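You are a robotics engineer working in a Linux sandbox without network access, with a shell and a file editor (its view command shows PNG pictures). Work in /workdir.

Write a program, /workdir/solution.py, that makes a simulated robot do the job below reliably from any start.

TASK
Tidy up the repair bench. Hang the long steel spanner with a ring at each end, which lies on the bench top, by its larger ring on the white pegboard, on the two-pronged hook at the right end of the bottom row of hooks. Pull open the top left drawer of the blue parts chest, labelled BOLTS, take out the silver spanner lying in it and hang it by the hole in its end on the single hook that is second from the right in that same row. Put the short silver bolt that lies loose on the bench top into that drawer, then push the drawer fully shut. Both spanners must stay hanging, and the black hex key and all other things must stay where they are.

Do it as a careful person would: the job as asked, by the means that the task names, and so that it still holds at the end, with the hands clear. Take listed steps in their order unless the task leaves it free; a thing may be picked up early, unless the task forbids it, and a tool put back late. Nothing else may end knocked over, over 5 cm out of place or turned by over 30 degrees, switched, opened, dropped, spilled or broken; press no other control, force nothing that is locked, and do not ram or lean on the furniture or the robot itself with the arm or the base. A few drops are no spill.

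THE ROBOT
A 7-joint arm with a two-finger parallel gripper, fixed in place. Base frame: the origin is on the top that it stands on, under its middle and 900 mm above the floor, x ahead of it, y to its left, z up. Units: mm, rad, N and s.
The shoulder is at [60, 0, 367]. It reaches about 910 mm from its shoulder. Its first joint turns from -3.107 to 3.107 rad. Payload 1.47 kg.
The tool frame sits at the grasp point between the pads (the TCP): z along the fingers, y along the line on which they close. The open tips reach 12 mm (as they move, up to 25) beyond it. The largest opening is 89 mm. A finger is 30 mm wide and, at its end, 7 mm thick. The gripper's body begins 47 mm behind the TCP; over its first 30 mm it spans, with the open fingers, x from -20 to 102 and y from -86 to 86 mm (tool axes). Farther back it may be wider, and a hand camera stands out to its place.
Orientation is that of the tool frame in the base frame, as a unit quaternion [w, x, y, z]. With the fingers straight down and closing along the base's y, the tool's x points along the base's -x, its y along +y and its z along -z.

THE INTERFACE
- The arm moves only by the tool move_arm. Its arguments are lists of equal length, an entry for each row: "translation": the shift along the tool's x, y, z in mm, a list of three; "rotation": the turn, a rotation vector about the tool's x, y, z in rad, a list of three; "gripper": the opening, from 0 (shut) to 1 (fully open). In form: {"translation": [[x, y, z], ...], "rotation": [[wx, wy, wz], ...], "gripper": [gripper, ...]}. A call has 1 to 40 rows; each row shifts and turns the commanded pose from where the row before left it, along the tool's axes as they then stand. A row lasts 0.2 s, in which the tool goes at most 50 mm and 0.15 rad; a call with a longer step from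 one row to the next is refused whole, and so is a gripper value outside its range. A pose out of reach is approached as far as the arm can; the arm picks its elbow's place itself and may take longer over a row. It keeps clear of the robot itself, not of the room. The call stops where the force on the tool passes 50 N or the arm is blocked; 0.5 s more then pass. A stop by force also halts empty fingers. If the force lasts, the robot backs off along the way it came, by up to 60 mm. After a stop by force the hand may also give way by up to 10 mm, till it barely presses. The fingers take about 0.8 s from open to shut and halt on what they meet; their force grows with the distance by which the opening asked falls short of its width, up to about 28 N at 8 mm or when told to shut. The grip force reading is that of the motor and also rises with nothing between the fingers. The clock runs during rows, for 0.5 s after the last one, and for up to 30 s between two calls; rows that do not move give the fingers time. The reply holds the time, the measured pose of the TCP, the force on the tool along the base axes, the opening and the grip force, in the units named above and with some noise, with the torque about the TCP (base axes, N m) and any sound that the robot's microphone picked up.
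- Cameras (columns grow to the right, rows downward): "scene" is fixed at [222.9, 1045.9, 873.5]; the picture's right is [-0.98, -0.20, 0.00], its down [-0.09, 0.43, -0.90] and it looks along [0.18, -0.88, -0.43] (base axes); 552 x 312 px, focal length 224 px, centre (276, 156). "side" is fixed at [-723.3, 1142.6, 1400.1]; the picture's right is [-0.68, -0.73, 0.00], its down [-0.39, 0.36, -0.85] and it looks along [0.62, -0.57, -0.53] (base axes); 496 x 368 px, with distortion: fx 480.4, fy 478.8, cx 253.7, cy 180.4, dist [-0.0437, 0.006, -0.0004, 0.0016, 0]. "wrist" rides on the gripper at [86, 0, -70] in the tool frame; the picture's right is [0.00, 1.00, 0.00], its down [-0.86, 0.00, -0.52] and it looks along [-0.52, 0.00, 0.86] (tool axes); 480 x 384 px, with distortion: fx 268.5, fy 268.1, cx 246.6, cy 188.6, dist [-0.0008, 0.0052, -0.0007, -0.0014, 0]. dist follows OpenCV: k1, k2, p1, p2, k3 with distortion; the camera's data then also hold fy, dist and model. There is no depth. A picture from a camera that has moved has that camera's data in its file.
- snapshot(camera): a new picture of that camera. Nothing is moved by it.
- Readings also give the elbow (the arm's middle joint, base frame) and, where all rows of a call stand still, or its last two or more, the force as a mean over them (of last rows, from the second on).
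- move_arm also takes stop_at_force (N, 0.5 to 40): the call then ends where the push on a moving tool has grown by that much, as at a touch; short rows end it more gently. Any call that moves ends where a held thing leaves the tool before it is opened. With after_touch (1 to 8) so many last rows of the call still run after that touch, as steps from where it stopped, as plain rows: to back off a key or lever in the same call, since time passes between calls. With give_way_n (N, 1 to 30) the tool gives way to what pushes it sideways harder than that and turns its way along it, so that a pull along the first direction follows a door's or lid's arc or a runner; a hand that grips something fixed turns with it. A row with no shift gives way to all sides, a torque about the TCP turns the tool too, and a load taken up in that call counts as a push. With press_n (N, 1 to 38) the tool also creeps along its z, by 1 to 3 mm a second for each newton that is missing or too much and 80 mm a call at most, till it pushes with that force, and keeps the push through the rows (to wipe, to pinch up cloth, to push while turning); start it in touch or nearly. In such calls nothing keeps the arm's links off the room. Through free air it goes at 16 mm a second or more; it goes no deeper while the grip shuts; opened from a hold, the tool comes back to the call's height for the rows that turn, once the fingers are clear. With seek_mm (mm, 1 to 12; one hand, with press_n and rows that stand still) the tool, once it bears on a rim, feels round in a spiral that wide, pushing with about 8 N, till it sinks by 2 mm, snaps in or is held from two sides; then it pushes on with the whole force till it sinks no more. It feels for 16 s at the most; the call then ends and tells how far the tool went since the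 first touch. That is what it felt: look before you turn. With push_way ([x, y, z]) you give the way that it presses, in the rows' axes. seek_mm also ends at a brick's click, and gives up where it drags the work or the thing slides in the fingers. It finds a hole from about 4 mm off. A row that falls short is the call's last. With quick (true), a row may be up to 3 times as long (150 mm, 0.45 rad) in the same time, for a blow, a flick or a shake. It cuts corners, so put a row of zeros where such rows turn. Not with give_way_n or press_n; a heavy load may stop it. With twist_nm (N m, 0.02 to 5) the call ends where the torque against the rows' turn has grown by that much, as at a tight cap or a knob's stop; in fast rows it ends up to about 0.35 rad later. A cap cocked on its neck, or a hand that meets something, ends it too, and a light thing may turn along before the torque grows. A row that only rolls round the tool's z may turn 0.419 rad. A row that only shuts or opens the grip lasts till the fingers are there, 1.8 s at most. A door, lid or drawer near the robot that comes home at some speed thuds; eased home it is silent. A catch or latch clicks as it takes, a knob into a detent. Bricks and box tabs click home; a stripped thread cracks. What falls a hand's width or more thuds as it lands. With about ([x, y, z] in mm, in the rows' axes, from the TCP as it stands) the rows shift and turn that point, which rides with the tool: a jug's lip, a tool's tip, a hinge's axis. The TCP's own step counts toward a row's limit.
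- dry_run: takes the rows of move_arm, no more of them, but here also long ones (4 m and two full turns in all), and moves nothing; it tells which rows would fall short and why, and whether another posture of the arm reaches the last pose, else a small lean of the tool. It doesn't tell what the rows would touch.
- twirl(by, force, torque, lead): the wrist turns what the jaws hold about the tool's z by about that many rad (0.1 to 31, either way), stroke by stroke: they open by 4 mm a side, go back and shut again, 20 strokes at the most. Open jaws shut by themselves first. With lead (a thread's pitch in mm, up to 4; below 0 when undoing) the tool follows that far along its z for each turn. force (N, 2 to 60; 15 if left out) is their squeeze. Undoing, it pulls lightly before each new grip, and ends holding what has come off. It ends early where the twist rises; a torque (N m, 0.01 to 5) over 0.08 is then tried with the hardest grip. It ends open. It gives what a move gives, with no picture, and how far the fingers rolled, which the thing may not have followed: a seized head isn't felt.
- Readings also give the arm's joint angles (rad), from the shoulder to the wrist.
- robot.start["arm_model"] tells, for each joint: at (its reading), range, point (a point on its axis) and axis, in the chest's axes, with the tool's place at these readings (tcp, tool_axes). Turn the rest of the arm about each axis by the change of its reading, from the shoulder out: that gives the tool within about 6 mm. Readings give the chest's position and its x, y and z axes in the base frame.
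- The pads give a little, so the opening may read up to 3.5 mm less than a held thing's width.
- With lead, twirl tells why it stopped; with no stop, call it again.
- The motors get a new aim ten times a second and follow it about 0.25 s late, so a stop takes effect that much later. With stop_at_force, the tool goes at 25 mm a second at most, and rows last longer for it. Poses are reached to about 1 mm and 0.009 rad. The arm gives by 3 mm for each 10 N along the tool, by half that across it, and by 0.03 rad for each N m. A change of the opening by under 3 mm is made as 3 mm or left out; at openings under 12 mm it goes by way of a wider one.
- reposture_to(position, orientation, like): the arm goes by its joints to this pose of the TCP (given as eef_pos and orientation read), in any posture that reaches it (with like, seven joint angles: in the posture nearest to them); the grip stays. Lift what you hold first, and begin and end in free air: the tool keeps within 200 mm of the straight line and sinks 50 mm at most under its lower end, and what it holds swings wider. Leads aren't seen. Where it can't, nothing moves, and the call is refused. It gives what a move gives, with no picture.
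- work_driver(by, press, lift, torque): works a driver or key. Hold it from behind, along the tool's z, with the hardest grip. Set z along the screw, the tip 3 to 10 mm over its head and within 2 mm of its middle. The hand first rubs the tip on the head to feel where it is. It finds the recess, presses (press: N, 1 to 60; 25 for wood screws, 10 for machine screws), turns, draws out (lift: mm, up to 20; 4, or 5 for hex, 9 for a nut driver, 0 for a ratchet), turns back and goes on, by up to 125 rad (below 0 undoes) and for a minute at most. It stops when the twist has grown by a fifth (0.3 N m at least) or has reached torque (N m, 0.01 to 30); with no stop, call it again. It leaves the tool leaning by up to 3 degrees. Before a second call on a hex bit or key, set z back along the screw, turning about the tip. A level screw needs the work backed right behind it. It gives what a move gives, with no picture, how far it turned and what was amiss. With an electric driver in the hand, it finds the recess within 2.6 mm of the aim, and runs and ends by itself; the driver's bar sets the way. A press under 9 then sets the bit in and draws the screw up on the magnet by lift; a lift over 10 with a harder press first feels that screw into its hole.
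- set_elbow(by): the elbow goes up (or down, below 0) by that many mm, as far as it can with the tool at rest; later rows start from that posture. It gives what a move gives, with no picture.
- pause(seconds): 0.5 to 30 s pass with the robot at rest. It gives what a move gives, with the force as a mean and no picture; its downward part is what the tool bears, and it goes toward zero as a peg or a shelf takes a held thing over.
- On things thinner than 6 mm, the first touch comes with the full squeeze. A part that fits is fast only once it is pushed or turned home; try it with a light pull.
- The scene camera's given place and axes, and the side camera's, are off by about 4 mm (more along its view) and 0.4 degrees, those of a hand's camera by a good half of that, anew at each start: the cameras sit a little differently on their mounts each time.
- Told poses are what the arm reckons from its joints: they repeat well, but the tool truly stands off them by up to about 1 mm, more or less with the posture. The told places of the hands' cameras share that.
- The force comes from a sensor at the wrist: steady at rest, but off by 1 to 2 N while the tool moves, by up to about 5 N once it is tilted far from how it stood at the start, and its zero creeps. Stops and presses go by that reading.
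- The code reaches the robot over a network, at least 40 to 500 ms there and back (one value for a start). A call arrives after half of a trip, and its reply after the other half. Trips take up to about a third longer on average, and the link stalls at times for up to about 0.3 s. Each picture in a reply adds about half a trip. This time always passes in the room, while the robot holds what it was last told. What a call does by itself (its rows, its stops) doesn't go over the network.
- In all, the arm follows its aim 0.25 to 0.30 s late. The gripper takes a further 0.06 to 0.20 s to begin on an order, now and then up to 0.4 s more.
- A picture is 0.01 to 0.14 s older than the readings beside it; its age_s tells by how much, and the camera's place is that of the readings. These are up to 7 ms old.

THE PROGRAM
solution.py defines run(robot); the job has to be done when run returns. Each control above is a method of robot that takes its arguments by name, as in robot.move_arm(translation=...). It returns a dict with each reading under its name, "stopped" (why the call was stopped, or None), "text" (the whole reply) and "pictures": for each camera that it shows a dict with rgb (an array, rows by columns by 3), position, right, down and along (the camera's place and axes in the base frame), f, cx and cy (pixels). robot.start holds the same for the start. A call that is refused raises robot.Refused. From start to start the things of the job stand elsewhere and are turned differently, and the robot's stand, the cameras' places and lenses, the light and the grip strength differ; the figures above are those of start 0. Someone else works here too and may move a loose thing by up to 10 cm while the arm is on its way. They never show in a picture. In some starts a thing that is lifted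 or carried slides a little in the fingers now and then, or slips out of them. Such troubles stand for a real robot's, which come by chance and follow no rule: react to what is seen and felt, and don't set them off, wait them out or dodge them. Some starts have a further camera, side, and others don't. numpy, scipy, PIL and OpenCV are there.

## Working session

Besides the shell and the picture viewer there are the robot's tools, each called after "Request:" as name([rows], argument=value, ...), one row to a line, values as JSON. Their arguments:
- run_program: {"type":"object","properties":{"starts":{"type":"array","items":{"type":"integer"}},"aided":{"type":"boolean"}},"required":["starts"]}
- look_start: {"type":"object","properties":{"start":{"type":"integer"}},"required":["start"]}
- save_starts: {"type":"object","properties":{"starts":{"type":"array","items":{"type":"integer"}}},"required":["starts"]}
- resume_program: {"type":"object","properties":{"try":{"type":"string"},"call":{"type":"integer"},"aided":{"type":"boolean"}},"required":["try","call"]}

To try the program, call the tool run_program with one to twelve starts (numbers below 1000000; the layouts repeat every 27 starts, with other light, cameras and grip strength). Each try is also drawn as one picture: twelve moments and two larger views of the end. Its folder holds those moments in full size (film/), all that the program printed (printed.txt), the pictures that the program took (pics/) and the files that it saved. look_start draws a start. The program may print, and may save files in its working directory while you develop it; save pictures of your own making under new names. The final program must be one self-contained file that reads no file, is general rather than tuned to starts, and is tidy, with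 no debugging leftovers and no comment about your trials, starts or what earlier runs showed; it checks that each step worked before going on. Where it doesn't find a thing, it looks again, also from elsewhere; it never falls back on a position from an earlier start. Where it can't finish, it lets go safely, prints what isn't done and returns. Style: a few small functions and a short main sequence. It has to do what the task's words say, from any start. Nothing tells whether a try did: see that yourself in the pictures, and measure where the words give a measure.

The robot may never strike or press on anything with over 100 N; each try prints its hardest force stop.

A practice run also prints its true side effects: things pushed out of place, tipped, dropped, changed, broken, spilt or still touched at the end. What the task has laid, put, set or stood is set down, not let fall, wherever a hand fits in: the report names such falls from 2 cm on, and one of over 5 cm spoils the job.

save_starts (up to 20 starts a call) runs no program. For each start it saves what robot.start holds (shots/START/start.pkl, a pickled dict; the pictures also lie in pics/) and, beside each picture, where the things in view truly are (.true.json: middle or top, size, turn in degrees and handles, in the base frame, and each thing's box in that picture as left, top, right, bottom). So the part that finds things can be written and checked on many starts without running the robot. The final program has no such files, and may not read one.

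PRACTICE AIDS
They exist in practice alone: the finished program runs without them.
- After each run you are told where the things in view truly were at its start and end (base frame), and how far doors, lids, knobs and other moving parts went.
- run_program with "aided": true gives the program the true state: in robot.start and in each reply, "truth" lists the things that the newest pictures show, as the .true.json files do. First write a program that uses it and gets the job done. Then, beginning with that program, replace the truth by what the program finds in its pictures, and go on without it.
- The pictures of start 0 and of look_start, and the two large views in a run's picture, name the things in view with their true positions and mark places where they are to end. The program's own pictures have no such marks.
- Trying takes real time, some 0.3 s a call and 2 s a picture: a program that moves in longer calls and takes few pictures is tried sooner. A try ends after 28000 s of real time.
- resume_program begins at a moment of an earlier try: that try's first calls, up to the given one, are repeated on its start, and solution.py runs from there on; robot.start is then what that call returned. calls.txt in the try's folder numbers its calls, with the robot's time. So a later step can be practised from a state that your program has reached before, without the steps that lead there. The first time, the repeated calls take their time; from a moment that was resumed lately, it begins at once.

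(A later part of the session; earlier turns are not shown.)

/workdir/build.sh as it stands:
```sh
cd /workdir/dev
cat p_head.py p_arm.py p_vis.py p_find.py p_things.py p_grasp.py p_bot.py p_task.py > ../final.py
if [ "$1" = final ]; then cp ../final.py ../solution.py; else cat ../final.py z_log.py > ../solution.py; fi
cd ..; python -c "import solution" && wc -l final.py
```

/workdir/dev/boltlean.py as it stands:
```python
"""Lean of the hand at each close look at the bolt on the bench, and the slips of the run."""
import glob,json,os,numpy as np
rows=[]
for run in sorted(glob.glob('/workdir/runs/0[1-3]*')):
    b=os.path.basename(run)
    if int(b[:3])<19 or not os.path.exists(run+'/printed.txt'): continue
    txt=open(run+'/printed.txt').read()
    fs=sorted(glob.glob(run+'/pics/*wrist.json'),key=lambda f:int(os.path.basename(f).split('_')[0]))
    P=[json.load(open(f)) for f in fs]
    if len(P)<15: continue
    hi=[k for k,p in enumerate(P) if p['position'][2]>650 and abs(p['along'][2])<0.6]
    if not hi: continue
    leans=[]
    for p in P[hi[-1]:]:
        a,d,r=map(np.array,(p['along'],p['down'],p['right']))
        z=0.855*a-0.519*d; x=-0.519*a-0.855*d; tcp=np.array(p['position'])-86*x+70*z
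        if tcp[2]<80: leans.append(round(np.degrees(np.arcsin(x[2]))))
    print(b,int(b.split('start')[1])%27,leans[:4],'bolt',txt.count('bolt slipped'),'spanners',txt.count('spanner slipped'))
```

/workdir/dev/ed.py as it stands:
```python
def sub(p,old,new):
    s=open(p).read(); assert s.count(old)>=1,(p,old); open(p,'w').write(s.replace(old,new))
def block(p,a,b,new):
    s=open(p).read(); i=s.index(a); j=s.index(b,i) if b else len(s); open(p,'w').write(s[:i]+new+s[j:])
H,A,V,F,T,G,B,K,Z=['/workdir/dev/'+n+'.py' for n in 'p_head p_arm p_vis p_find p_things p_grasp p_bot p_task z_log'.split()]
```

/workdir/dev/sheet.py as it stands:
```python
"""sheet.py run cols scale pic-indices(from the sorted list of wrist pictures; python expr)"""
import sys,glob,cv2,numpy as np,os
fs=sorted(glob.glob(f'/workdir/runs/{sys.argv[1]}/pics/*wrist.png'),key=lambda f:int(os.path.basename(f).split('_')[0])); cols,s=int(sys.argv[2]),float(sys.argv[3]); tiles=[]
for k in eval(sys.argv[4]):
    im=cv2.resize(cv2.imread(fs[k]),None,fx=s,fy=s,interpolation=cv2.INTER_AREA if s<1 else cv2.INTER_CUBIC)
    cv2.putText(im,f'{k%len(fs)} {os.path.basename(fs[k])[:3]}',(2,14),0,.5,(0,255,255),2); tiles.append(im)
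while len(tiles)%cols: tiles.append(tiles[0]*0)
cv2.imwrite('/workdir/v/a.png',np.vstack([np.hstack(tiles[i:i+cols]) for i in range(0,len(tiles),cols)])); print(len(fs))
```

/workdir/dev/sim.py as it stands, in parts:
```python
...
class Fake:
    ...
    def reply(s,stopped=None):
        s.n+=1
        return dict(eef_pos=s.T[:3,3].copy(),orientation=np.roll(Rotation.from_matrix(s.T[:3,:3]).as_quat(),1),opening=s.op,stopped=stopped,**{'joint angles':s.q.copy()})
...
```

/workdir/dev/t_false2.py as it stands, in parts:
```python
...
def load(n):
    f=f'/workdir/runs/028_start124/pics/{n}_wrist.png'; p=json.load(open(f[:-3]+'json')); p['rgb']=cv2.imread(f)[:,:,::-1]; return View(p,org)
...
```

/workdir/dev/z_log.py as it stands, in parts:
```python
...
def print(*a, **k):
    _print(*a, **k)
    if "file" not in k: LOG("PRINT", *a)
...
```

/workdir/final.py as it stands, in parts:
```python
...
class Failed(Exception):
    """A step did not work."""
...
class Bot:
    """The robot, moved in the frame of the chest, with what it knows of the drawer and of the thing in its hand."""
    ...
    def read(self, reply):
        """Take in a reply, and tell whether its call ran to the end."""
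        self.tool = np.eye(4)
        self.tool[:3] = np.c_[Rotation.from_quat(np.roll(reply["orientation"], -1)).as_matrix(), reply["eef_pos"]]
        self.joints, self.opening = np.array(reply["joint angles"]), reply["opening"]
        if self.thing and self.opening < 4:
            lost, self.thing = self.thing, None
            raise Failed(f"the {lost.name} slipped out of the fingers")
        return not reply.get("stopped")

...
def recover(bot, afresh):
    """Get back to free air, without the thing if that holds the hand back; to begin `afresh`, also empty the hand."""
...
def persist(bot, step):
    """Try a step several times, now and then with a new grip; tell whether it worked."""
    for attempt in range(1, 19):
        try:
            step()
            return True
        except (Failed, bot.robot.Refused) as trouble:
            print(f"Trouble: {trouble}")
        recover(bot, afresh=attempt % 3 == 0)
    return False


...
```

```bash
cd /workdir && python dev/boltlean.py | sed 's/_start/_/; s/ spanners / s/; s/ bolt / b/' | paste - - - 
```

```text
019_43 16 [0] b0 s0	019_44 17 [0] b0 s0	019_45 18 [0] b0 s0
019_46 19 [-24] b0 s4	019_47 20 [0] b0 s0	019_48 21 [0] b0 s0
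019_49 22 [-12, -24, -24, -12] b1 s1	019_50 23 [] b0 s2	019_51 24 [0] b0 s0
019_52 25 [0] b0 s0	019_53 26 [0, -12] b2 s1	019_54 0 [] b0 s6
020_49 22 [-12] b0 s3	020_50 23 [0] b0 s2	020_53 26 [0, 0] b1 s2
020_54 0 [0] b0 s1	020_55 1 [0] b0 s1	020_56 2 [12] b0 s0
020_57 3 [0] b0 s0	020_58 4 [24] b0 s0	020_59 5 [0] b0 s0
020_60 6 [0] b0 s1	021_108 0 [0, 12] b0 s0	021_109 1 [-24] b0 s1
021_110 2 [12] b0 s0	021_111 3 [0] b0 s0	021_112 4 [0] b0 s4
021_113 5 [0] b0 s0	021_114 6 [0] b0 s0	021_115 7 [-12] b0 s1
021_116 8 [12] b0 s0	021_117 9 [0] b0 s0	027_109 1 [24] b0 s1
027_201 12 [0] b0 s6	027_202 13 [12] b0 s0	027_207 18 [0] b0 s0
027_215 26 [0] b0 s0	028_118 10 [0] b0 s2	028_119 11 [24] b0 s0
028_120 12 [0] b0 s1	028_121 13 [0] b0 s0	028_122 14 [-12, -12] b0 s0
028_123 15 [-12] b0 s0	028_124 16 [0] b1 s3	028_125 17 [0] b0 s1
028_126 18 [0] b0 s0	028_127 19 [0] b0 s0	029_119 11 [24] b0 s0
029_122 14 [-12] b0 s0	029_124 16 [0] b0 s1	036_124 16 [-36, 0] b1 s0
037_128 20 [0] b0 s0	037_129 21 [0] b0 s0	037_130 22 [-12, -12] b1 s1
037_131 23 [0] b0 s0	037_132 24 [12] b0 s2	037_133 25 [0] b0 s0
037_134 26 [0] b0 s1	037_135 0 [0] b0 s0	037_136 1 [-24] b0 s0
037_137 2 [12] b0 s0	038_138 3 [0] b0 s0	038_139 4 [24] b0 s0
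038_140 5 [0, 0] b0 s0	038_141 6 [0] b0 s0	038_142 7 [-12] b0 s0
038_143 8 [0] b0 s3	038_144 9 [0] b0 s0	038_145 10 [0] b0 s4
038_146 11 [-24, -24] b2 s0		
```

```bash
cd /workdir && python - <<'E'
import glob,os,cv2,numpy as np
def fs(r): return sorted(glob.glob(f'runs/{r}/pics/*wrist.png'),key=lambda f:int(os.path.basename(f).split('_')[0]))
rows=[]
for r,idx in (('037_start131',range(2,9)),('038_start141',range(2,9)),('038_start139',range(-11,-4)),('038_start140',range(-10,-3))):
    F=fs(r); row=[]
    for k in idx:
        im=cv2.resize(cv2.imread(F[k]),None,fx=.57,fy=.57,interpolation=cv2.INTER_AREA); cv2.putText(im,r[-3:]+' '+os.path.basename(F[k])[:3],(2,14),0,.5,(0,255,255),2); row.append(im)
    rows.append(np.hstack(row))
cv2.imwrite('v/a.png',np.vstack(rows))
E
```

```text
(no output)
```

View /workdir/v/a.png

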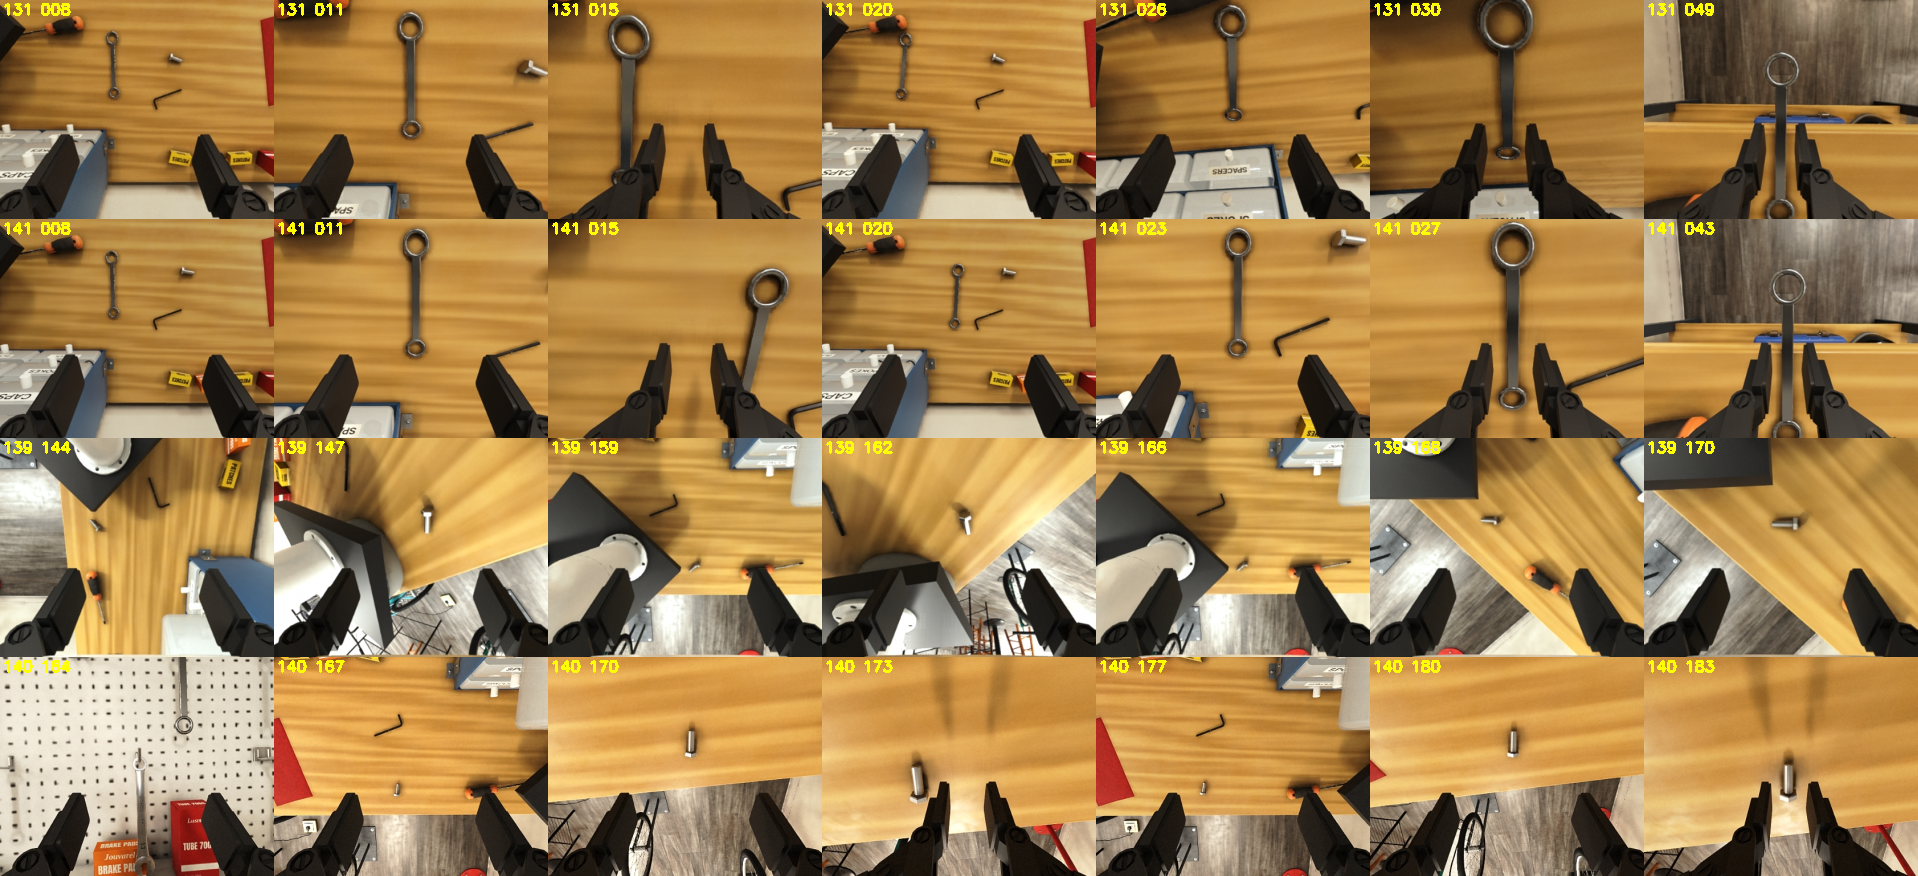

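```bash
cd /workdir && python - <<'E'
exec(open('/workdir/dev/ed.py').read())
sub(B,'''self.joints, self.opening = np.array(reply["joint angles"]), reply["opening"]''',
      '''self.joints, self.opening, self.time = np.array(reply["joint angles"]), reply["opening"], reply["time_s"]''')
sub(K,'''    """Try a step several times, now and then with a new grip; tell whether it worked."""
    for attempt in range(1, 19):''','''    """Try a step again for up to 20 minutes, now and then with a new grip; tell whether it worked."""
    deadline = bot.time + 20 * 60
    for attempt in range(1, 19):''')
sub(K,'''        recover(bot, afresh=attempt % 3 == 0)
''','''        late = bot.time > deadline
        recover(bot, afresh=late or attempt % 3 == 0)
        if late:
            break
''')
E
sh build.sh final && cmp final.py solution.py && diff dev/bak037/final.py final.py; awk 'length>120' solution.py | wc -l
python - <<'E'
import sys,pickle,types,glob
sys.path.insert(0,'/workdir')
import final as S
start=pickle.load(open(sorted(glob.glob('/workdir/shots/*/start.pkl'))[0],'rb'))
bot=S.Bot(types.SimpleNamespace(start=start,Refused=KeyError)); print('time',bot.time)
log=[]; S.recover=lambda bot,afresh: log.append(afresh)
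def step():
    bot.time+=330; raise S.Failed('not found')
print(S.persist(bot,step),log,bot.time)
E
```

```text
1414 final.py
849c849
<         self.joints, self.opening = np.array(reply["joint angles"]), reply["opening"]
---
>         self.joints, self.opening, self.time = np.array(reply["joint angles"]), reply["opening"], reply["time_s"]
1386c1386,1387
<     """Try a step several times, now and then with a new grip; tell whether it worked."""
---
>     """Try a step again for up to 20 minutes, now and then with a new grip; tell whether it worked."""
>     deadline = bot.time + 20 * 60
1393c1394,1397
<         recover(bot, afresh=attempt % 3 == 0)
---
>         late = bot.time > deadline
>         recover(bot, afresh=late or attempt % 3 == 0)
>         if late:
>             break
0
time 0.0
Trouble: not found
Trouble: not found
Trouble: not found
Trouble: not found
False [False, False, True, True] 1320.0
```

Request:
run_program(starts=[147,148,149,150,151,152,153,154,155,156])

```text
start 147: the program ran to its end; ended at 493 s after 172 calls; force stops 0; side effects: none; picture: runs/039_start147/film.png
truly, at the start (base frame, mm): 19 mm ring spanner middle [268.0, -156.0, 3.0], turned -45.0 degrees; bottom right pegboard hook top [558.0, 37.0, 723.0], turned -45.0 degrees; bolts drawer middle [562.0, -53.0, 297.0], slid to 0.0 (shut 0.0, open 120.0); bottom third pegboard hook top [383.0, 222.0, 723.0], turned -45.0 degrees; axle bolt middle [318.0, 40.0, 9.0], turned -101.0 degrees; inner tube box middle [445.0, 162.0, 588.0], turned -45.0 degrees; brake pads box middle [360.0, 247.0, 558.0], turned -45.0 degrees; 15 mm ring spanner middle [437.0, 168.0, 848.0], turned -45.0 degrees; 13 mm ring spanner middle [563.0, 42.0, 854.0], turned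 -45.0 degrees; 10 mm ring spanner middle [222.0, 383.0, 662.0], turned -45.0 degrees
truly, at the end (base frame, mm): 19 mm ring spanner middle [549.0, 43.0, 634.0], turned 133.0 degrees; bottom right pegboard hook top [558.0, 37.0, 723.0], turned -45.0 degrees; bolts drawer middle [562.0, -53.0, 297.0], slid to 0.0 (shut 0.0, open 120.0); spanner middle [369.0, 206.0, 642.0], turned -112.0 degrees; bottom third pegboard hook top [383.0, 222.0, 723.0], turned -45.0 degrees; axle bolt middle [547.0, -66.0, 289.0], turned -166.0 degrees; caps drawer middle [562.0, -53.0, 207.0], slid to 0.0 (shut 0.0, open 120.0); nuts drawer middle [700.0, -191.0, 297.0], slid to 0.0 (shut 0.0, open 120.0); links drawer middle [700.0, -191.0, 207.0], slid to 0.0 (shut 0.0, open 120.0); spokes drawer middle [562.0, -53.0, 117.0], slid to 0.0 (shut 0.0, open 120.0); pads drawer middle [700.0, -191.0, 117.0], slid to 0.0 (shut 0.0, open 120.0); stem spacer middle [541.0, -74.0, 16.0], turned 63.0 degrees; spacers drawer middle [562.0, -53.0, 28.0], slid to 0.0 (shut 0.0, open 120.0); stem spacer middle [506.0, -39.0, 16.0], turned 30.0 degrees; stem spacer middle [576.0, -110.0, 16.0], turned 60.0 degrees; inner tube box middle [445.0, 162.0, 588.0], turned -45.0 degrees
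truly, parts that move: bolts drawer slides from 0 (shut) to 120 (open) mm: 0 at the start, 0 to 120 on the way, 0 at the end; caps drawer slides from 0 (shut) to 120 (open) mm: 0 at the start, 0 to 0 on the way, 0 at the end; spokes drawer slides from 0 (shut) to 120 (open) mm: 0 at the start, 0 to 0 on the way, 0 at the end; spacers drawer slides from 0 (shut) to 120 (open) mm: 0 at the start, 0 to 0 on the way, 0 at the end; links drawer slides from 0 (shut) to 120 (open) mm: 0 at the start, 0 to 0 on the way, 0 at the end; nuts drawer slides from 0 (shut) to 120 (open) mm: 0 at the start, 0 to 0 on the way, 0 at the end; pads drawer slides from 0 (shut) to 120 (open) mm: 0 at the start, 0 to 0 on the way, 0 at the end; bearings drawer slides from 0 (shut) to 120 (open) mm: 0 at the start, 0 to 0 on the way, 0 at the end
The bench is tidy.

start 148: the program ran to its end; ended at 599 s after 222 calls; force stops 0; side effects: none; picture: runs/039_start148/film.png
truly, at the start (base frame, mm): 19 mm ring spanner middle [339.0, 298.0, 3.0], turned -135.0 degrees; bottom right pegboard hook top [532.0, 8.0, 723.0], turned -135.0 degrees; bolts drawer middle [442.0, 4.0, 297.0], slid to 0.0 (shut 0.0, open 120.0); bottom third pegboard hook top [717.0, 182.0, 723.0], turned -135.0 degrees; axle bolt middle [460.0, 389.0, 9.0], turned -34.0 degrees; inner tube box middle [657.0, 121.0, 588.0], turned -135.0 degrees; 13 mm ring spanner middle [537.0, 3.0, 854.0], turned -135.0 degrees; nuts drawer middle [304.0, -134.0, 297.0], slid to 0.0 (shut 0.0, open 120.0); caps drawer middle [442.0, 4.0, 207.0], slid to 0.0 (shut 0.0, open 120.0); 15 mm ring spanner middle [663.0, 129.0, 848.0], turned -135.0 degrees; brake pads box middle [742.0, 206.0, 558.0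], turned -135.0 degrees; links drawer middle [304.0, -134.0, 207.0], slid to 0.0 (shut 0.0, open 120.0)
truly, at the end (base frame, mm): 19 mm ring spanner middle [522.0, 3.0, 634.0], turned 42.0 degrees; bottom right pegboard hook top [532.0, 8.0, 723.0], turned -135.0 degrees; bolts drawer middle [442.0, 4.0, 297.0], slid to 0.0 (shut 0.0, open 120.0); spanner middle [702.0, 198.0, 642.0], turned 126.0 degrees; bottom third pegboard hook top [717.0, 182.0, 723.0], turned -135.0 degrees; axle bolt middle [428.0, 17.0, 289.0], turned -73.0 degrees; caps drawer middle [442.0, 4.0, 207.0], slid to 0.0 (shut 0.0, open 120.0); nuts drawer middle [304.0, -134.0, 297.0], slid to 0.0 (shut 0.0, open 120.0); links drawer middle [304.0, -134.0, 207.0], slid to 0.0 (shut 0.0, open 120.0); spokes drawer middle [442.0, 4.0, 117.0], slid to 0.0 (shut 0.0, open 120.0); pads drawer middle [304.0, -134.0, 117.0], slid to 0.0 (shut 0.0, open 120.0); stem spacer middle [421.0, 25.0, 16.0], turned -27.0 degrees; spacers drawer middle [442.0, 4.0, 28.0], slid to 0.0 (shut 0.0, open 120.0); stem spacer middle [385.0, -11.0, 16.0], turned -30.0 degrees; stem spacer middle [456.0, 60.0, 16.0], turned -60.0 degrees; inner tube box middle [657.0, 121.0, 588.0], turned -135.0 degrees
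truly, parts that move: bolts drawer slides from 0 (shut) to 120 (open) mm: 0 at the start, 0 to 120 on the way, 0 at the end; nuts drawer slides from 0 (shut) to 120 (open) mm: 0 at the start, 0 to 0 on the way, 0 at the end; caps drawer slides from 0 (shut) to 120 (open) mm: 0 at the start, 0 to 0 on the way, 0 at the end; links drawer slides from 0 (shut) to 120 (open) mm: 0 at the start, 0 to 0 on the way, 0 at the end; spokes drawer slides from 0 (shut) to 120 (open) mm: 0 at the start, 0 to 0 on the way, 0 at the end; spacers drawer slides from 0 (shut) to 120 (open) mm: 0 at the start, 0 to 0 on the way, 0 at the end; pads drawer slides from 0 (shut) to 120 (open) mm: 0 at the start, 0 to 0 on the way, 0 at the end; bearings drawer slides from 0 (shut) to 120 (open) mm: 0 at the start, 0 to 0 on the way, 0 at the end
Trouble: the ring spanner slipped out of the fingers
Trouble: the ring spanner slipped out of the fingers
Trouble: the silver spanner slipped out of the fingers
The bench is tidy.

start 149: the program ran to its end; ended at 480 s after 175 calls; force stops 0; side effects: none; picture: runs/039_start149/film.png
truly, at the start (base frame, mm): 19 mm ring spanner middle [268.0, -156.0, 3.0], turned -45.0 degrees; bottom right pegboard hook top [558.0, 37.0, 723.0], turned -45.0 degrees; bolts drawer middle [562.0, -53.0, 297.0], slid to 0.0 (shut 0.0, open 120.0); spanner middle [545.0, -71.0, 284.0], turned -45.0 degrees; bottom third pegboard hook top [383.0, 222.0, 723.0], turned -45.0 degrees; axle bolt middle [345.0, 28.0, 9.0], turned 131.0 degrees; inner tube box middle [445.0, 162.0, 588.0], turned -45.0 degrees; brake pads box middle [360.0, 247.0, 558.0], turned -45.0 degrees; 15 mm ring spanner middle [437.0, 168.0, 848.0], turned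 -45.0 degrees; 13 mm ring spanner middle [563.0, 42.0, 854.0], turned -45.0 degrees; 10 mm ring spanner middle [222.0, 383.0, 662.0], turned -45.0 degrees
truly, at the end (base frame, mm): 19 mm ring spanner middle [551.0, 45.0, 633.0], turned 136.0 degrees; bottom right pegboard hook top [558.0, 37.0, 723.0], turned -45.0 degrees; bolts drawer middle [562.0, -53.0, 297.0], slid to 0.1 (shut 0.0, open 120.0); spanner middle [369.0, 206.0, 642.0], turned -115.0 degrees; bottom third pegboard hook top [383.0, 222.0, 723.0], turned -45.0 degrees; axle bolt middle [548.0, -64.0, 289.0], turned -136.0 degrees; caps drawer middle [562.0, -53.0, 207.0], slid to 0.0 (shut 0.0, open 120.0); nuts drawer middle [700.0, -191.0, 297.0], slid to 0.0 (shut 0.0, open 120.0); links drawer middle [700.0, -191.0, 207.0], slid to 0.0 (shut 0.0, open 120.0); spokes drawer middle [562.0, -53.0, 117.0], slid to 0.0 (shut 0.0, open 120.0); pads drawer middle [700.0, -191.0, 117.0], slid to 0.0 (shut 0.0, open 120.0); stem spacer middle [541.0, -74.0, 16.0], turned 63.0 degrees; spacers drawer middle [562.0, -53.0, 28.0], slid to 0.0 (shut 0.0, open 120.0); stem spacer middle [506.0, -39.0, 16.0], turned 30.0 degrees; stem spacer middle [576.0, -110.0, 16.0], turned 60.0 degrees; inner tube box middle [445.0, 162.0, 588.0], turned -45.0 degrees
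truly, parts that move: bolts drawer slides from 0 (shut) to 120 (open) mm: 0 at the start, 0 to 120 on the way, 0.1 at the end; caps drawer slides from 0 (shut) to 120 (open) mm: 0 at the start, 0 to 0 on the way, 0 at the end; spokes drawer slides from 0 (shut) to 120 (open) mm: 0 at the start, 0 to 0 on the way, 0 at the end; nuts drawer slides from 0 (shut) to 120 (open) mm: 0 at the start, 0 to 0 on the way, 0 at the end; spacers drawer slides from 0 (shut) to 120 (open) mm: 0 at the start, 0 to 0 on the way, 0 at the end; links drawer slides from 0 (shut) to 120 (open) mm: 0 at the start, 0 to 0 on the way, 0 at the end; pads drawer slides from 0 (shut) to 120 (open) mm: 0 at the start, 0 to 0 on the way, 0 at the end; bearings drawer slides from 0 (shut) to 120 (open) mm: 0 at the start, 0 to 0 on the way, 0 at the end
Trouble: the arm found no way
The bench is tidy.

start 150: the program ran to its end; ended at 603 s after 224 calls; force stops 0; side effects: none; picture: runs/039_start150/film.png
truly, at the start (base frame, mm): 19 mm ring spanner middle [79.0, -300.0, 3.0], turned -90.0 degrees; bottom right pegboard hook top [421.0, -368.0, 723.0], turned -90.0 degrees; bolts drawer middle [360.0, -435.0, 297.0], slid to 0.1 (shut 0.0, open 120.0); bottom third pegboard hook top [428.0, -114.0, 723.0], turned -90.0 degrees; axle bolt middle [26.0, -197.0, 9.0], turned 117.0 degrees; brake pads box middle [429.0, -80.0, 558.0], turned -90.0 degrees; 10 mm ring spanner middle [428.0, 114.0, 662.0], turned -90.0 degrees; patches box middle [429.0, 200.0, 541.0], turned -90.0 degrees; inner tube box middle [429.0, -200.0, 588.0], turned -90.0 degrees; 17 mm ring spanner middle [421.0, 190.0, 842.0], turned -90.0 degrees; 15 mm ring spanner middle [428.0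, -191.0, 848.0], turned -90.0 degrees
truly, at the end (base frame, mm): 19 mm ring spanner middle [419.0, -359.0, 633.0], turned 93.0 degrees; bottom right pegboard hook top [421.0, -368.0, 723.0], turned -90.0 degrees; bolts drawer middle [360.0, -435.0, 297.0], slid to 0.0 (shut 0.0, open 120.0); spanner middle [408.0, -115.0, 642.0], turned -164.0 degrees; bottom third pegboard hook top [428.0, -114.0, 723.0], turned -90.0 degrees; axle bolt middle [331.0, -435.0, 289.0], turned 0.0 degrees; caps drawer middle [360.0, -435.0, 207.0], slid to 0.0 (shut 0.0, open 120.0); nuts drawer middle [360.0, -630.0, 297.0], slid to 0.0 (shut 0.0, open 120.0); links drawer middle [360.0, -630.0, 207.0], slid to 0.0 (shut 0.0, open 120.0); spokes drawer middle [360.0, -435.0, 117.0], slid to 0.0 (shut 0.0, open 120.0); pads drawer middle [360.0, -630.0, 117.0], slid to 0.0 (shut 0.0, open 120.0); stem spacer middle [330.0, -435.0, 16.0], turned 18.0 degrees; spacers drawer middle [360.0, -435.0, 28.0], slid to 0.0 (shut 0.0, open 120.0); stem spacer middle [330.0, -485.0, 16.0], turned 15.0 degrees; stem spacer middle [330.0, -385.0, 16.0], turned -15.0 degrees; inner tube box middle [429.0, -200.0, 588.0], turned -90.0 degrees
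truly, parts that move: bolts drawer slides from 0 (shut) to 120 (open) mm: 0.1 at the start, -0 to 120 on the way, 0 at the end; caps drawer slides from 0 (shut) to 120 (open) mm: 0 at the start, 0 to 0 on the way, 0 at the end; spokes drawer slides from 0 (shut) to 120 (open) mm: 0 at the start, 0 to 0 on the way, 0 at the end; nuts drawer slides from 0 (shut) to 120 (open) mm: 0 at the start, 0 to 0 on the way, 0 at the end; spacers drawer slides from 0 (shut) to 120 (open) mm: 0 at the start, 0 to 0 on the way, 0 at the end; links drawer slides from 0 (shut) to 120 (open) mm: 0 at the start, 0 to 0 on the way, 0 at the end; pads drawer slides from 0 (shut) to 120 (open) mm: 0 at the start, 0 to 0 on the way, 0 at the end; bearings drawer slides from 0 (shut) to 120 (open) mm: 0 at the start, 0 to 0 on the way, 0 at the end
Trouble: the silver spanner slipped out of the fingers
Trouble: the silver spanner slipped out of the fingers
Trouble: the arm found no way
The bench is tidy.

start 151: the program ran to its end; ended at 481 s after 169 calls; force stops 0; side effects: none; picture: runs/039_start151/film.png
truly, at the start (base frame, mm): 19 mm ring spanner middle [450.0, -29.0, 3.0], turned 180.0 degrees; bottom right pegboard hook top [382.0, -371.0, 723.0], turned -180.0 degrees; bolts drawer middle [315.0, -310.0, 297.0], slid to 0.0 (shut 0.0, open 120.0); spanner middle [314.0, -285.0, 284.0], turned -180.0 degrees; bottom third pegboard hook top [636.0, -378.0, 723.0], turned -180.0 degrees; axle bolt middle [631.0, 47.0, 9.0], turned -91.0 degrees; bolts drawer top [315.0, -290.0, 278.0], turned -180.0 degrees
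truly, at the end (base frame, mm): 19 mm ring spanner middle [372.0, -368.0, 634.0], turned -2.0 degrees; bottom right pegboard hook top [382.0, -371.0, 723.0], turned -180.0 degrees; bolts drawer middle [315.0, -310.0, 297.0], slid to 0.0 (shut 0.0, open 120.0); spanner middle [636.0, -357.0, 642.0], turned 93.0 degrees; bottom third pegboard hook top [636.0, -378.0, 723.0], turned -180.0 degrees; axle bolt middle [315.0, -281.0, 289.0], turned -90.0 degrees; caps drawer middle [315.0, -310.0, 207.0], slid to 0.0 (shut 0.0, open 120.0); nuts drawer middle [120.0, -310.0, 297.0], slid to 0.0 (shut 0.0, open 120.0); links drawer middle [120.0, -310.0, 207.0], slid to 0.0 (shut 0.0, open 120.0); spokes drawer middle [315.0, -310.0, 117.0], slid to 0.0 (shut 0.0, open 120.0); pads drawer middle [120.0, -310.0, 117.0], slid to 0.0 (shut 0.0, open 120.0); stem spacer middle [315.0, -280.0, 16.0], turned -72.0 degrees; spacers drawer middle [315.0, -310.0, 28.0], slid to 0.0 (shut 0.0, open 120.0); stem spacer middle [265.0, -280.0, 16.0], turned -75.0 degrees; stem spacer middle [365.0, -280.0, 16.0], turned -105.0 degrees; inner tube box middle [550.0, -379.0, 588.0], turned -180.0 degrees
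truly, parts that move: bolts drawer slides from 0 (shut) to 120 (open) mm: 0 at the start, 0 to 119.5 on the way, 0 at the end; caps drawer slides from 0 (shut) to 120 (open) mm: 0 at the start, 0 to 0 on the way, 0 at the end; spokes drawer slides from 0 (shut) to 120 (open) mm: 0 at the start, 0 to 0 on the way, 0 at the end; spacers drawer slides from 0 (shut) to 120 (open) mm: 0 at the start, 0 to 0 on the way, 0 at the end; pads drawer slides from 0 (shut) to 120 (open) mm: 0 at the start, 0 to 0 on the way, 0 at the end; links drawer slides from 0 (shut) to 120 (open) mm: 0 at the start, 0 to 0 on the way, 0 at the end; bearings drawer slides from 0 (shut) to 120 (open) mm: 0 at the start, 0 to 0 on the way, 0 at the end; nuts drawer slides from 0 (shut) to 120 (open) mm: 0 at the start, 0 to 0 on the way, 0 at the end
The bench is tidy.

start 152: the program ran to its end; ended at 1284 s after 348 calls; force stops 0; side effects: none; picture: runs/039_start152/film.png
truly, at the start (base frame, mm): 19 mm ring spanner middle [268.0, -156.0, 3.0], turned -45.0 degrees; bottom right pegboard hook top [558.0, 37.0, 723.0], turned -45.0 degrees; bolts drawer middle [562.0, -53.0, 297.0], slid to 0.0 (shut 0.0, open 120.0); bottom third pegboard hook top [383.0, 222.0, 723.0], turned -45.0 degrees; axle bolt middle [294.0, -24.0, 9.0], turned -53.0 degrees; inner tube box middle [445.0, 162.0, 588.0], turned -45.0 degrees; brake pads box middle [360.0, 247.0, 558.0], turned -45.0 degrees; 15 mm ring spanner middle [437.0, 168.0, 848.0], turned -45.0 degrees; 13 mm ring spanner middle [563.0, 42.0, 854.0], turned -45.0 degrees; 10 mm ring spanner middle [222.0, 383.0, 662.0], turned -45.0 degrees
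truly, at the end (base frame, mm): 19 mm ring spanner middle [234.0, -281.0, 3.0], turned -43.0 degrees; bottom right pegboard hook top [558.0, 37.0, 723.0], turned -45.0 degrees; bolts drawer middle [562.0, -53.0, 297.0], slid to 0.0 (shut 0.0, open 120.0); bottom third pegboard hook top [383.0, 222.0, 723.0], turned -45.0 degrees; axle bolt middle [294.0, -24.0, 9.0], turned -53.0 degrees; nuts drawer middle [700.0, -191.0, 297.0], slid to 0.0 (shut 0.0, open 120.0); inner tube box middle [445.0, 162.0, 588.0], turned -45.0 degrees; 13 mm ring spanner middle [563.0, 42.0, 854.0], turned -45.0 degrees; caps drawer middle [562.0, -53.0, 207.0], slid to 0.0 (shut 0.0, open 120.0); links drawer middle [700.0, -191.0, 207.0], slid to 0.0 (shut 0.0, open 120.0); brake pads box middle [360.0, 247.0, 558.0], turned -45.0 degrees; washers drawer middle [838.0, -329.0, 297.0], slid to 0.0 (shut 0.0, open 120.0); 15 mm ring spanner middle [437.0, 168.0, 848.0], turned -45.0 degrees
truly, parts that move: bolts drawer slides from 0 (shut) to 120 (open) mm: 0 at the start, 0 to 0 on the way, 0 at the end; caps drawer slides from 0 (shut) to 120 (open) mm: 0 at the start, 0 to 0 on the way, 0 at the end; spokes drawer slides from 0 (shut) to 120 (open) mm: 0 at the start, 0 to 0 on the way, 0 at the end; nuts drawer slides from 0 (shut) to 120 (open) mm: 0 at the start, 0 to 0 on the way, 0 at the end; spacers drawer slides from 0 (shut) to 120 (open) mm: 0 at the start, 0 to 0 on the way, 0 at the end; links drawer slides from 0 (shut) to 120 (open) mm: 0 at the start, 0 to 0 on the way, 0 at the end; pads drawer slides from 0 (shut) to 120 (open) mm: 0 at the start, 0 to 0 on the way, 0 at the end; bearings drawer slides from 0 (shut) to 120 (open) mm: 0 at the start, 0 to 0 on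 the way, 0 at the end
Trouble: the ring spanner does not show where it was
Trouble: a finger landed on something beside the ring spanner
Trouble: a finger landed on something beside the ring spanner
Trouble: the ring spanner does not lie as it seemed to
Trouble: the ring spanner does not lie as it seemed to
Trouble: the ring spanner was not found
Trouble: a finger landed on something beside the ring spanner
Trouble: the ring spanner does not lie as it seemed to
Trouble: a finger landed on something beside the ring spanner
Trouble: the ring spanner does not lie as it seemed to
Trouble: the ring spanner was not found
Trouble: a finger landed on something beside the ring spanner
Trouble: a finger landed on something beside the ring spanner
Trouble: the ring spanner does not lie as it seemed to
Trouble: the ring spanner does not lie as it seemed to
Trouble: the ring spanner was not found
Trouble: a finger landed on something beside the ring spanner
Trouble: a finger landed on something beside the ring spanner
Trouble: the ring spanner does not lie as it seemed to
Trouble: the ring spanner does not lie as it seemed to
Trouble: the ring spanner was not found
Trouble: a finger landed on something beside the ring spanner
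Trouble: a finger landed on something beside the ring spanner
Trouble: the ring spanner does not lie as it seemed to
Trouble: the ring spanner does not lie as it seemed to
Trouble: the ring spanner was not found
Trouble: a finger landed on something beside the ring spanner
Trouble: a finger landed on something beside the ring spanner
Trouble: the ring spanner does not lie as it seemed to
Trouble: the ring spanner does not lie as it seemed to
Trouble: the ring spanner was not found
Not done: hang the ring spanner; open the drawer; hang the silver spanner; put the bolt into the drawer; shut the drawer

start 153: the program ran to its end; ended at 434 s after 170 calls; force stops 0; side effects: none; picture: runs/039_start153/film.png
truly, at the start (base frame, mm): 19 mm ring spanner middle [339.0, 298.0, 3.0], turned -135.0 degrees; bottom right pegboard hook top [532.0, 8.0, 723.0], turned -135.0 degrees; bolts drawer middle [442.0, 4.0, 297.0], slid to 0.0 (shut 0.0, open 120.0); bottom third pegboard hook top [717.0, 182.0, 723.0], turned -135.0 degrees; axle bolt middle [393.0, 448.0, 9.0], turned -139.0 degrees; nuts drawer middle [304.0, -134.0, 297.0], slid to 0.0 (shut 0.0, open 120.0); 13 mm ring spanner middle [537.0, 3.0, 854.0], turned -135.0 degrees; inner tube box middle [657.0, 121.0, 588.0], turned -135.0 degrees; links drawer middle [304.0, -134.0, 207.0], slid to 0.0 (shut 0.0, open 120.0); caps drawer middle [442.0, 4.0, 207.0], slid to 0.0 (shut 0.0, open 120.0); washers drawer middle [166.0, -272.0, 297.0], slid to 0.0 (shut 0.0, open 120.0)
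truly, at the end (base frame, mm): 19 mm ring spanner middle [525.0, 0.0, 633.0], turned 45.0 degrees; bottom right pegboard hook top [532.0, 8.0, 723.0], turned -135.0 degrees; bolts drawer middle [442.0, 4.0, 297.0], slid to 0.0 (shut 0.0, open 120.0); spanner middle [701.0, 196.0, 642.0], turned 154.0 degrees; bottom third pegboard hook top [717.0, 182.0, 723.0], turned -135.0 degrees; axle bolt middle [421.0, 23.0, 289.0], turned -75.0 degrees; caps drawer middle [442.0, 4.0, 207.0], slid to 0.0 (shut 0.0, open 120.0); nuts drawer middle [304.0, -134.0, 297.0], slid to 0.0 (shut 0.0, open 120.0); links drawer middle [304.0, -134.0, 207.0], slid to 0.0 (shut 0.0, open 120.0); spokes drawer middle [442.0, 4.0, 117.0], slid to 0.0 (shut 0.0, open 120.0); pads drawer middle [304.0, -134.0, 117.0], slid to 0.0 (shut 0.0, open 120.0); stem spacer middle [421.0, 25.0, 16.0], turned -27.0 degrees; spacers drawer middle [442.0, 4.0, 28.0], slid to 0.0 (shut 0.0, open 120.0); stem spacer middle [456.0, 60.0, 16.0], turned -60.0 degrees; stem spacer middle [385.0, -11.0, 16.0], turned -30.0 degrees; inner tube box middle [657.0, 121.0, 588.0], turned -135.0 degrees
truly, parts that move: bolts drawer slides from 0 (shut) to 120 (open) mm: 0 at the start, 0 to 120 on the way, 0 at the end; nuts drawer slides from 0 (shut) to 120 (open) mm: 0 at the start, 0 to 0 on the way, 0 at the end; links drawer slides from 0 (shut) to 120 (open) mm: 0 at the start, 0 to 0 on the way, 0 at the end; caps drawer slides from 0 (shut) to 120 (open) mm: 0 at the start, 0 to 0 on the way, 0 at the end; washers drawer slides from 0 (shut) to 120 (open) mm: 0 at the start, 0 to 0 on the way, 0 at the end; spokes drawer slides from 0 (shut) to 120 (open) mm: 0 at the start, 0 to 0 on the way, 0 at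 the end; spacers drawer slides from 0 (shut) to 120 (open) mm: 0 at the start, 0 to 0 on the way, 0 at the end; pads drawer slides from 0 (shut) to 120 (open) mm: 0 at the start, 0 to 0 on the way, 0 at the end
The bench is tidy.

start 154: the program ran to its end; ended at 1136 s after 394 calls; force stops 0; side effects: none; picture: runs/039_start154/film.png
truly, at the start (base frame, mm): 19 mm ring spanner middle [268.0, -156.0, 3.0], turned -45.0 degrees; bottom right pegboard hook top [558.0, 37.0, 723.0], turned -45.0 degrees; bolts drawer middle [562.0, -53.0, 297.0], slid to 0.0 (shut 0.0, open 120.0); bottom third pegboard hook top [383.0, 222.0, 723.0], turned -45.0 degrees; axle bolt middle [343.0, -4.0, 9.0], turned 65.0 degrees; inner tube box middle [445.0, 162.0, 588.0], turned -45.0 degrees; brake pads box middle [360.0, 247.0, 558.0], turned -45.0 degrees; 15 mm ring spanner middle [437.0, 168.0, 848.0], turned -45.0 degrees; 13 mm ring spanner middle [563.0, 42.0, 854.0], turned -45.0 degrees; 10 mm ring spanner middle [222.0, 383.0, 662.0], turned -45.0 degrees
truly, at the end (base frame, mm): 19 mm ring spanner middle [549.0, 44.0, 634.0], turned 137.0 degrees; bottom right pegboard hook top [558.0, 37.0, 723.0], turned -45.0 degrees; bolts drawer middle [562.0, -53.0, 297.0], slid to 0.0 (shut 0.0, open 120.0); spanner middle [368.0, 207.0, 642.0], turned -144.0 degrees; bottom third pegboard hook top [383.0, 222.0, 723.0], turned -45.0 degrees; axle bolt middle [542.0, -75.0, 289.0], turned 45.0 degrees; caps drawer middle [562.0, -53.0, 207.0], slid to 0.0 (shut 0.0, open 120.0); nuts drawer middle [700.0, -191.0, 297.0], slid to 0.0 (shut 0.0, open 120.0); links drawer middle [700.0, -191.0, 207.0], slid to 0.0 (shut 0.0, open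 120.0); spokes drawer middle [562.0, -53.0, 117.0], slid to 0.0 (shut 0.0, open 120.0); pads drawer middle [700.0, -191.0, 117.0], slid to 0.0 (shut 0.0, open 120.0); stem spacer middle [541.0, -74.0, 16.0], turned 63.0 degrees; spacers drawer middle [562.0, -53.0, 28.0], slid to 0.0 (shut 0.0, open 120.0); stem spacer middle [576.0, -110.0, 16.0], turned 60.0 degrees; stem spacer middle [506.0, -39.0, 16.0], turned 30.0 degrees; inner tube box middle [445.0, 162.0, 588.0], turned -45.0 degrees
truly, parts that move: bolts drawer slides from 0 (shut) to 120 (open) mm: 0 at the start, 0 to 120 on the way, 0 at the end; caps drawer slides from 0 (shut) to 120 (open) mm: 0 at the start, 0 to 0 on the way, 0 at the end; spokes drawer slides from 0 (shut) to 120 (open) mm: 0 at the start, 0 to 0 on the way, 0 at the end; nuts drawer slides from 0 (shut) to 120 (open) mm: 0 at the start, 0 to 0 on the way, 0 at the end; spacers drawer slides from 0 (shut) to 120 (open) mm: 0 at the start, 0 to 0 on the way, 0 at the end; links drawer slides from 0 (shut) to 120 (open) mm: 0 at the start, 0 to 0 on the way, 0 at the end; pads drawer slides from 0 (shut) to 120 (open) mm: 0 at the start, 0 to 0 on the way, 0 at the end; bearings drawer slides from 0 (shut) to 120 (open) mm: 0 at the start, 0 to 0 on the way, 0 at the end
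Trouble: the ring spanner slipped out of the fingers
Trouble: the ring spanner was not found
Trouble: the ring spanner does not show where it was
Trouble: a finger landed on something beside the ring spanner
Trouble: the ring spanner does not lie as it seemed to
Trouble: the ring spanner was not found
Trouble: a finger landed on something beside the ring spanner
Trouble: the ring spanner does not lie as it seemed to
Trouble: the ring spanner was not found
Trouble: a finger landed on something beside the ring spanner
Trouble: the ring spanner does not lie as it seemed to
Trouble: the ring spanner was not found
Trouble: a finger landed on something beside the ring spanner
Trouble: the ring spanner does not lie as it seemed to
Trouble: the ring spanner was not found
Trouble: the ring spanner slipped out of the fingers
The bench is tidy.

start 155: the program ran to its end; ended at 380 s after 150 calls; force stops 0; side effects: none; picture: runs/039_start155/film.png
truly, at the start (base frame, mm): 19 mm ring spanner middle [450.0, -29.0, 3.0], turned 180.0 degrees; bottom right pegboard hook top [382.0, -371.0, 723.0], turned -180.0 degrees; bolts drawer middle [315.0, -310.0, 297.0], slid to 0.0 (shut 0.0, open 120.0); spanner middle [336.0, -314.0, 284.0], turned -122.0 degrees; bottom third pegboard hook top [636.0, -378.0, 723.0], turned -180.0 degrees; axle bolt middle [592.0, 0.0, 9.0], turned 122.0 degrees; bolts drawer top [315.0, -290.0, 278.0], turned -180.0 degrees
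truly, at the end (base frame, mm): 19 mm ring spanner middle [372.0, -368.0, 634.0], turned 2.0 degrees; bottom right pegboard hook top [382.0, -371.0, 723.0], turned -180.0 degrees; bolts drawer middle [315.0, -310.0, 297.0], slid to -0.0 (shut 0.0, open 120.0); spanner middle [635.0, -357.0, 642.0], turned 101.0 degrees; bottom third pegboard hook top [636.0, -378.0, 723.0], turned -180.0 degrees; axle bolt middle [317.0, -289.0, 289.0], turned 60.0 degrees; caps drawer middle [315.0, -310.0, 207.0], slid to 0.0 (shut 0.0, open 120.0); nuts drawer middle [120.0, -310.0, 297.0], slid to 0.0 (shut 0.0, open 120.0); links drawer middle [120.0, -310.0, 207.0], slid to 0.0 (shut 0.0, open 120.0); spokes drawer middle [315.0, -310.0, 117.0], slid to 0.0 (shut 0.0, open 120.0); pads drawer middle [120.0, -310.0, 117.0], slid to 0.0 (shut 0.0, open 120.0); stem spacer middle [315.0, -280.0, 16.0], turned -72.0 degrees; spacers drawer middle [315.0, -310.0, 28.0], slid to 0.0 (shut 0.0, open 120.0); stem spacer middle [265.0, -280.0, 16.0], turned -75.0 degrees; stem spacer middle [365.0, -280.0, 16.0], turned -105.0 degrees; inner tube box middle [550.0, -379.0, 588.0], turned -180.0 degrees
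truly, parts that move: bolts drawer slides from 0 (shut) to 120 (open) mm: 0 at the start, 0 to 120 on the way, -0 at the end; caps drawer slides from 0 (shut) to 120 (open) mm: 0 at the start, 0 to 0 on the way, 0 at the end; spokes drawer slides from 0 (shut) to 120 (open) mm: 0 at the start, 0 to 0 on the way, 0 at the end; spacers drawer slides from 0 (shut) to 120 (open) mm: 0 at the start, 0 to 0 on the way, 0 at the end; pads drawer slides from 0 (shut) to 120 (open) mm: 0 at the start, 0 to 0 on the way, 0 at the end; links drawer slides from 0 (shut) to 120 (open) mm: 0 at the start, 0 to 0 on the way, 0 at the end; bearings drawer slides from 0 (shut) to 120 (open) mm: 0 at the start, 0 to 0 on the way, 0 at the end; nuts drawer slides from 0 (shut) to 120 (open) mm: 0 at the start, 0 to 0 on the way, 0 at the end
The bench is tidy.

start 156: the program ran to its end; ended at 402 s after 162 calls; force stops 0; side effects: none; picture: runs/039_start156/film.png
truly, at the start (base frame, mm): 19 mm ring spanner middle [268.0, -156.0, 3.0], turned -45.0 degrees; bottom right pegboard hook top [558.0, 37.0, 723.0], turned -45.0 degrees; bolts drawer middle [562.0, -53.0, 297.0], slid to 0.0 (shut 0.0, open 120.0); bottom third pegboard hook top [383.0, 222.0, 723.0], turned -45.0 degrees; axle bolt middle [222.0, -93.0, 9.0], turned -21.0 degrees; inner tube box middle [445.0, 162.0, 588.0], turned -45.0 degrees; brake pads box middle [360.0, 247.0, 558.0], turned -45.0 degrees; 13 mm ring spanner middle [563.0, 42.0, 854.0], turned -45.0 degrees; 15 mm ring spanner middle [437.0, 168.0, 848.0], turned -45.0 degrees; caps drawer middle [562.0, -53.0, 207.0], slid to 0.0 (shut 0.0, open 120.0); nuts drawer middle [700.0, -191.0, 297.0], slid to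 0.0 (shut 0.0, open 120.0)
truly, at the end (base frame, mm): 19 mm ring spanner middle [552.0, 44.0, 633.0], turned 132.0 degrees; bottom right pegboard hook top [558.0, 37.0, 723.0], turned -45.0 degrees; bolts drawer middle [562.0, -53.0, 297.0], slid to 0.0 (shut 0.0, open 120.0); spanner middle [368.0, 207.0, 642.0], turned -139.0 degrees; bottom third pegboard hook top [383.0, 222.0, 723.0], turned -45.0 degrees; axle bolt middle [557.0, -57.0, 289.0], turned -136.0 degrees; caps drawer middle [562.0, -53.0, 207.0], slid to 0.0 (shut 0.0, open 120.0); nuts drawer middle [700.0, -191.0, 297.0], slid to 0.0 (shut 0.0, open 120.0); links drawer middle [700.0, -191.0, 207.0], slid to 0.0 (shut 0.0, open 120.0); spokes drawer middle [562.0, -53.0, 117.0], slid to 0.0 (shut 0.0, open 120.0); pads drawer middle [700.0, -191.0, 117.0], slid to 0.0 (shut 0.0, open 120.0); stem spacer middle [541.0, -74.0, 16.0], turned 63.0 degrees; spacers drawer middle [562.0, -53.0, 28.0], slid to 0.0 (shut 0.0, open 120.0); stem spacer middle [506.0, -39.0, 16.0], turned 30.0 degrees; stem spacer middle [576.0, -110.0, 16.0], turned 60.0 degrees; inner tube box middle [445.0, 162.0, 588.0], turned -45.0 degrees
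truly, parts that move: bolts drawer slides from 0 (shut) to 120 (open) mm: 0 at the start, 0 to 120 on the way, 0 at the end; caps drawer slides from 0 (shut) to 120 (open) mm: 0 at the start, 0 to 0 on the way, 0 at the end; nuts drawer slides from 0 (shut) to 120 (open) mm: 0 at the start, 0 to 0 on the way, 0 at the end; spokes drawer slides from 0 (shut) to 120 (open) mm: 0 at the start, 0 to 0 on the way, 0 at the end; spacers drawer slides from 0 (shut) to 120 (open) mm: 0 at the start, 0 to 0 on the way, 0 at the end; links drawer slides from 0 (shut) to 120 (open) mm: 0 at the start, 0 to 0 on the way, 0 at the end; pads drawer slides from 0 (shut) to 120 (open) mm: 0 at the start, 0 to 0 on the way, 0 at the end; bearings drawer slides from 0 (shut) to 120 (open) mm: 0 at the start, 0 to 0 on the way, 0 at the end
Trouble: the bolt does not show where it was
The bench is tidy.
```

```bash
cd /workdir && cmp final.py solution.py; mkdir -p dev/bak039 && cp dev/p_*.py final.py dev/bak039/; python dev/sheet.py 039_start152 5 0.8 'range(2,17)'
```

```text
112
```

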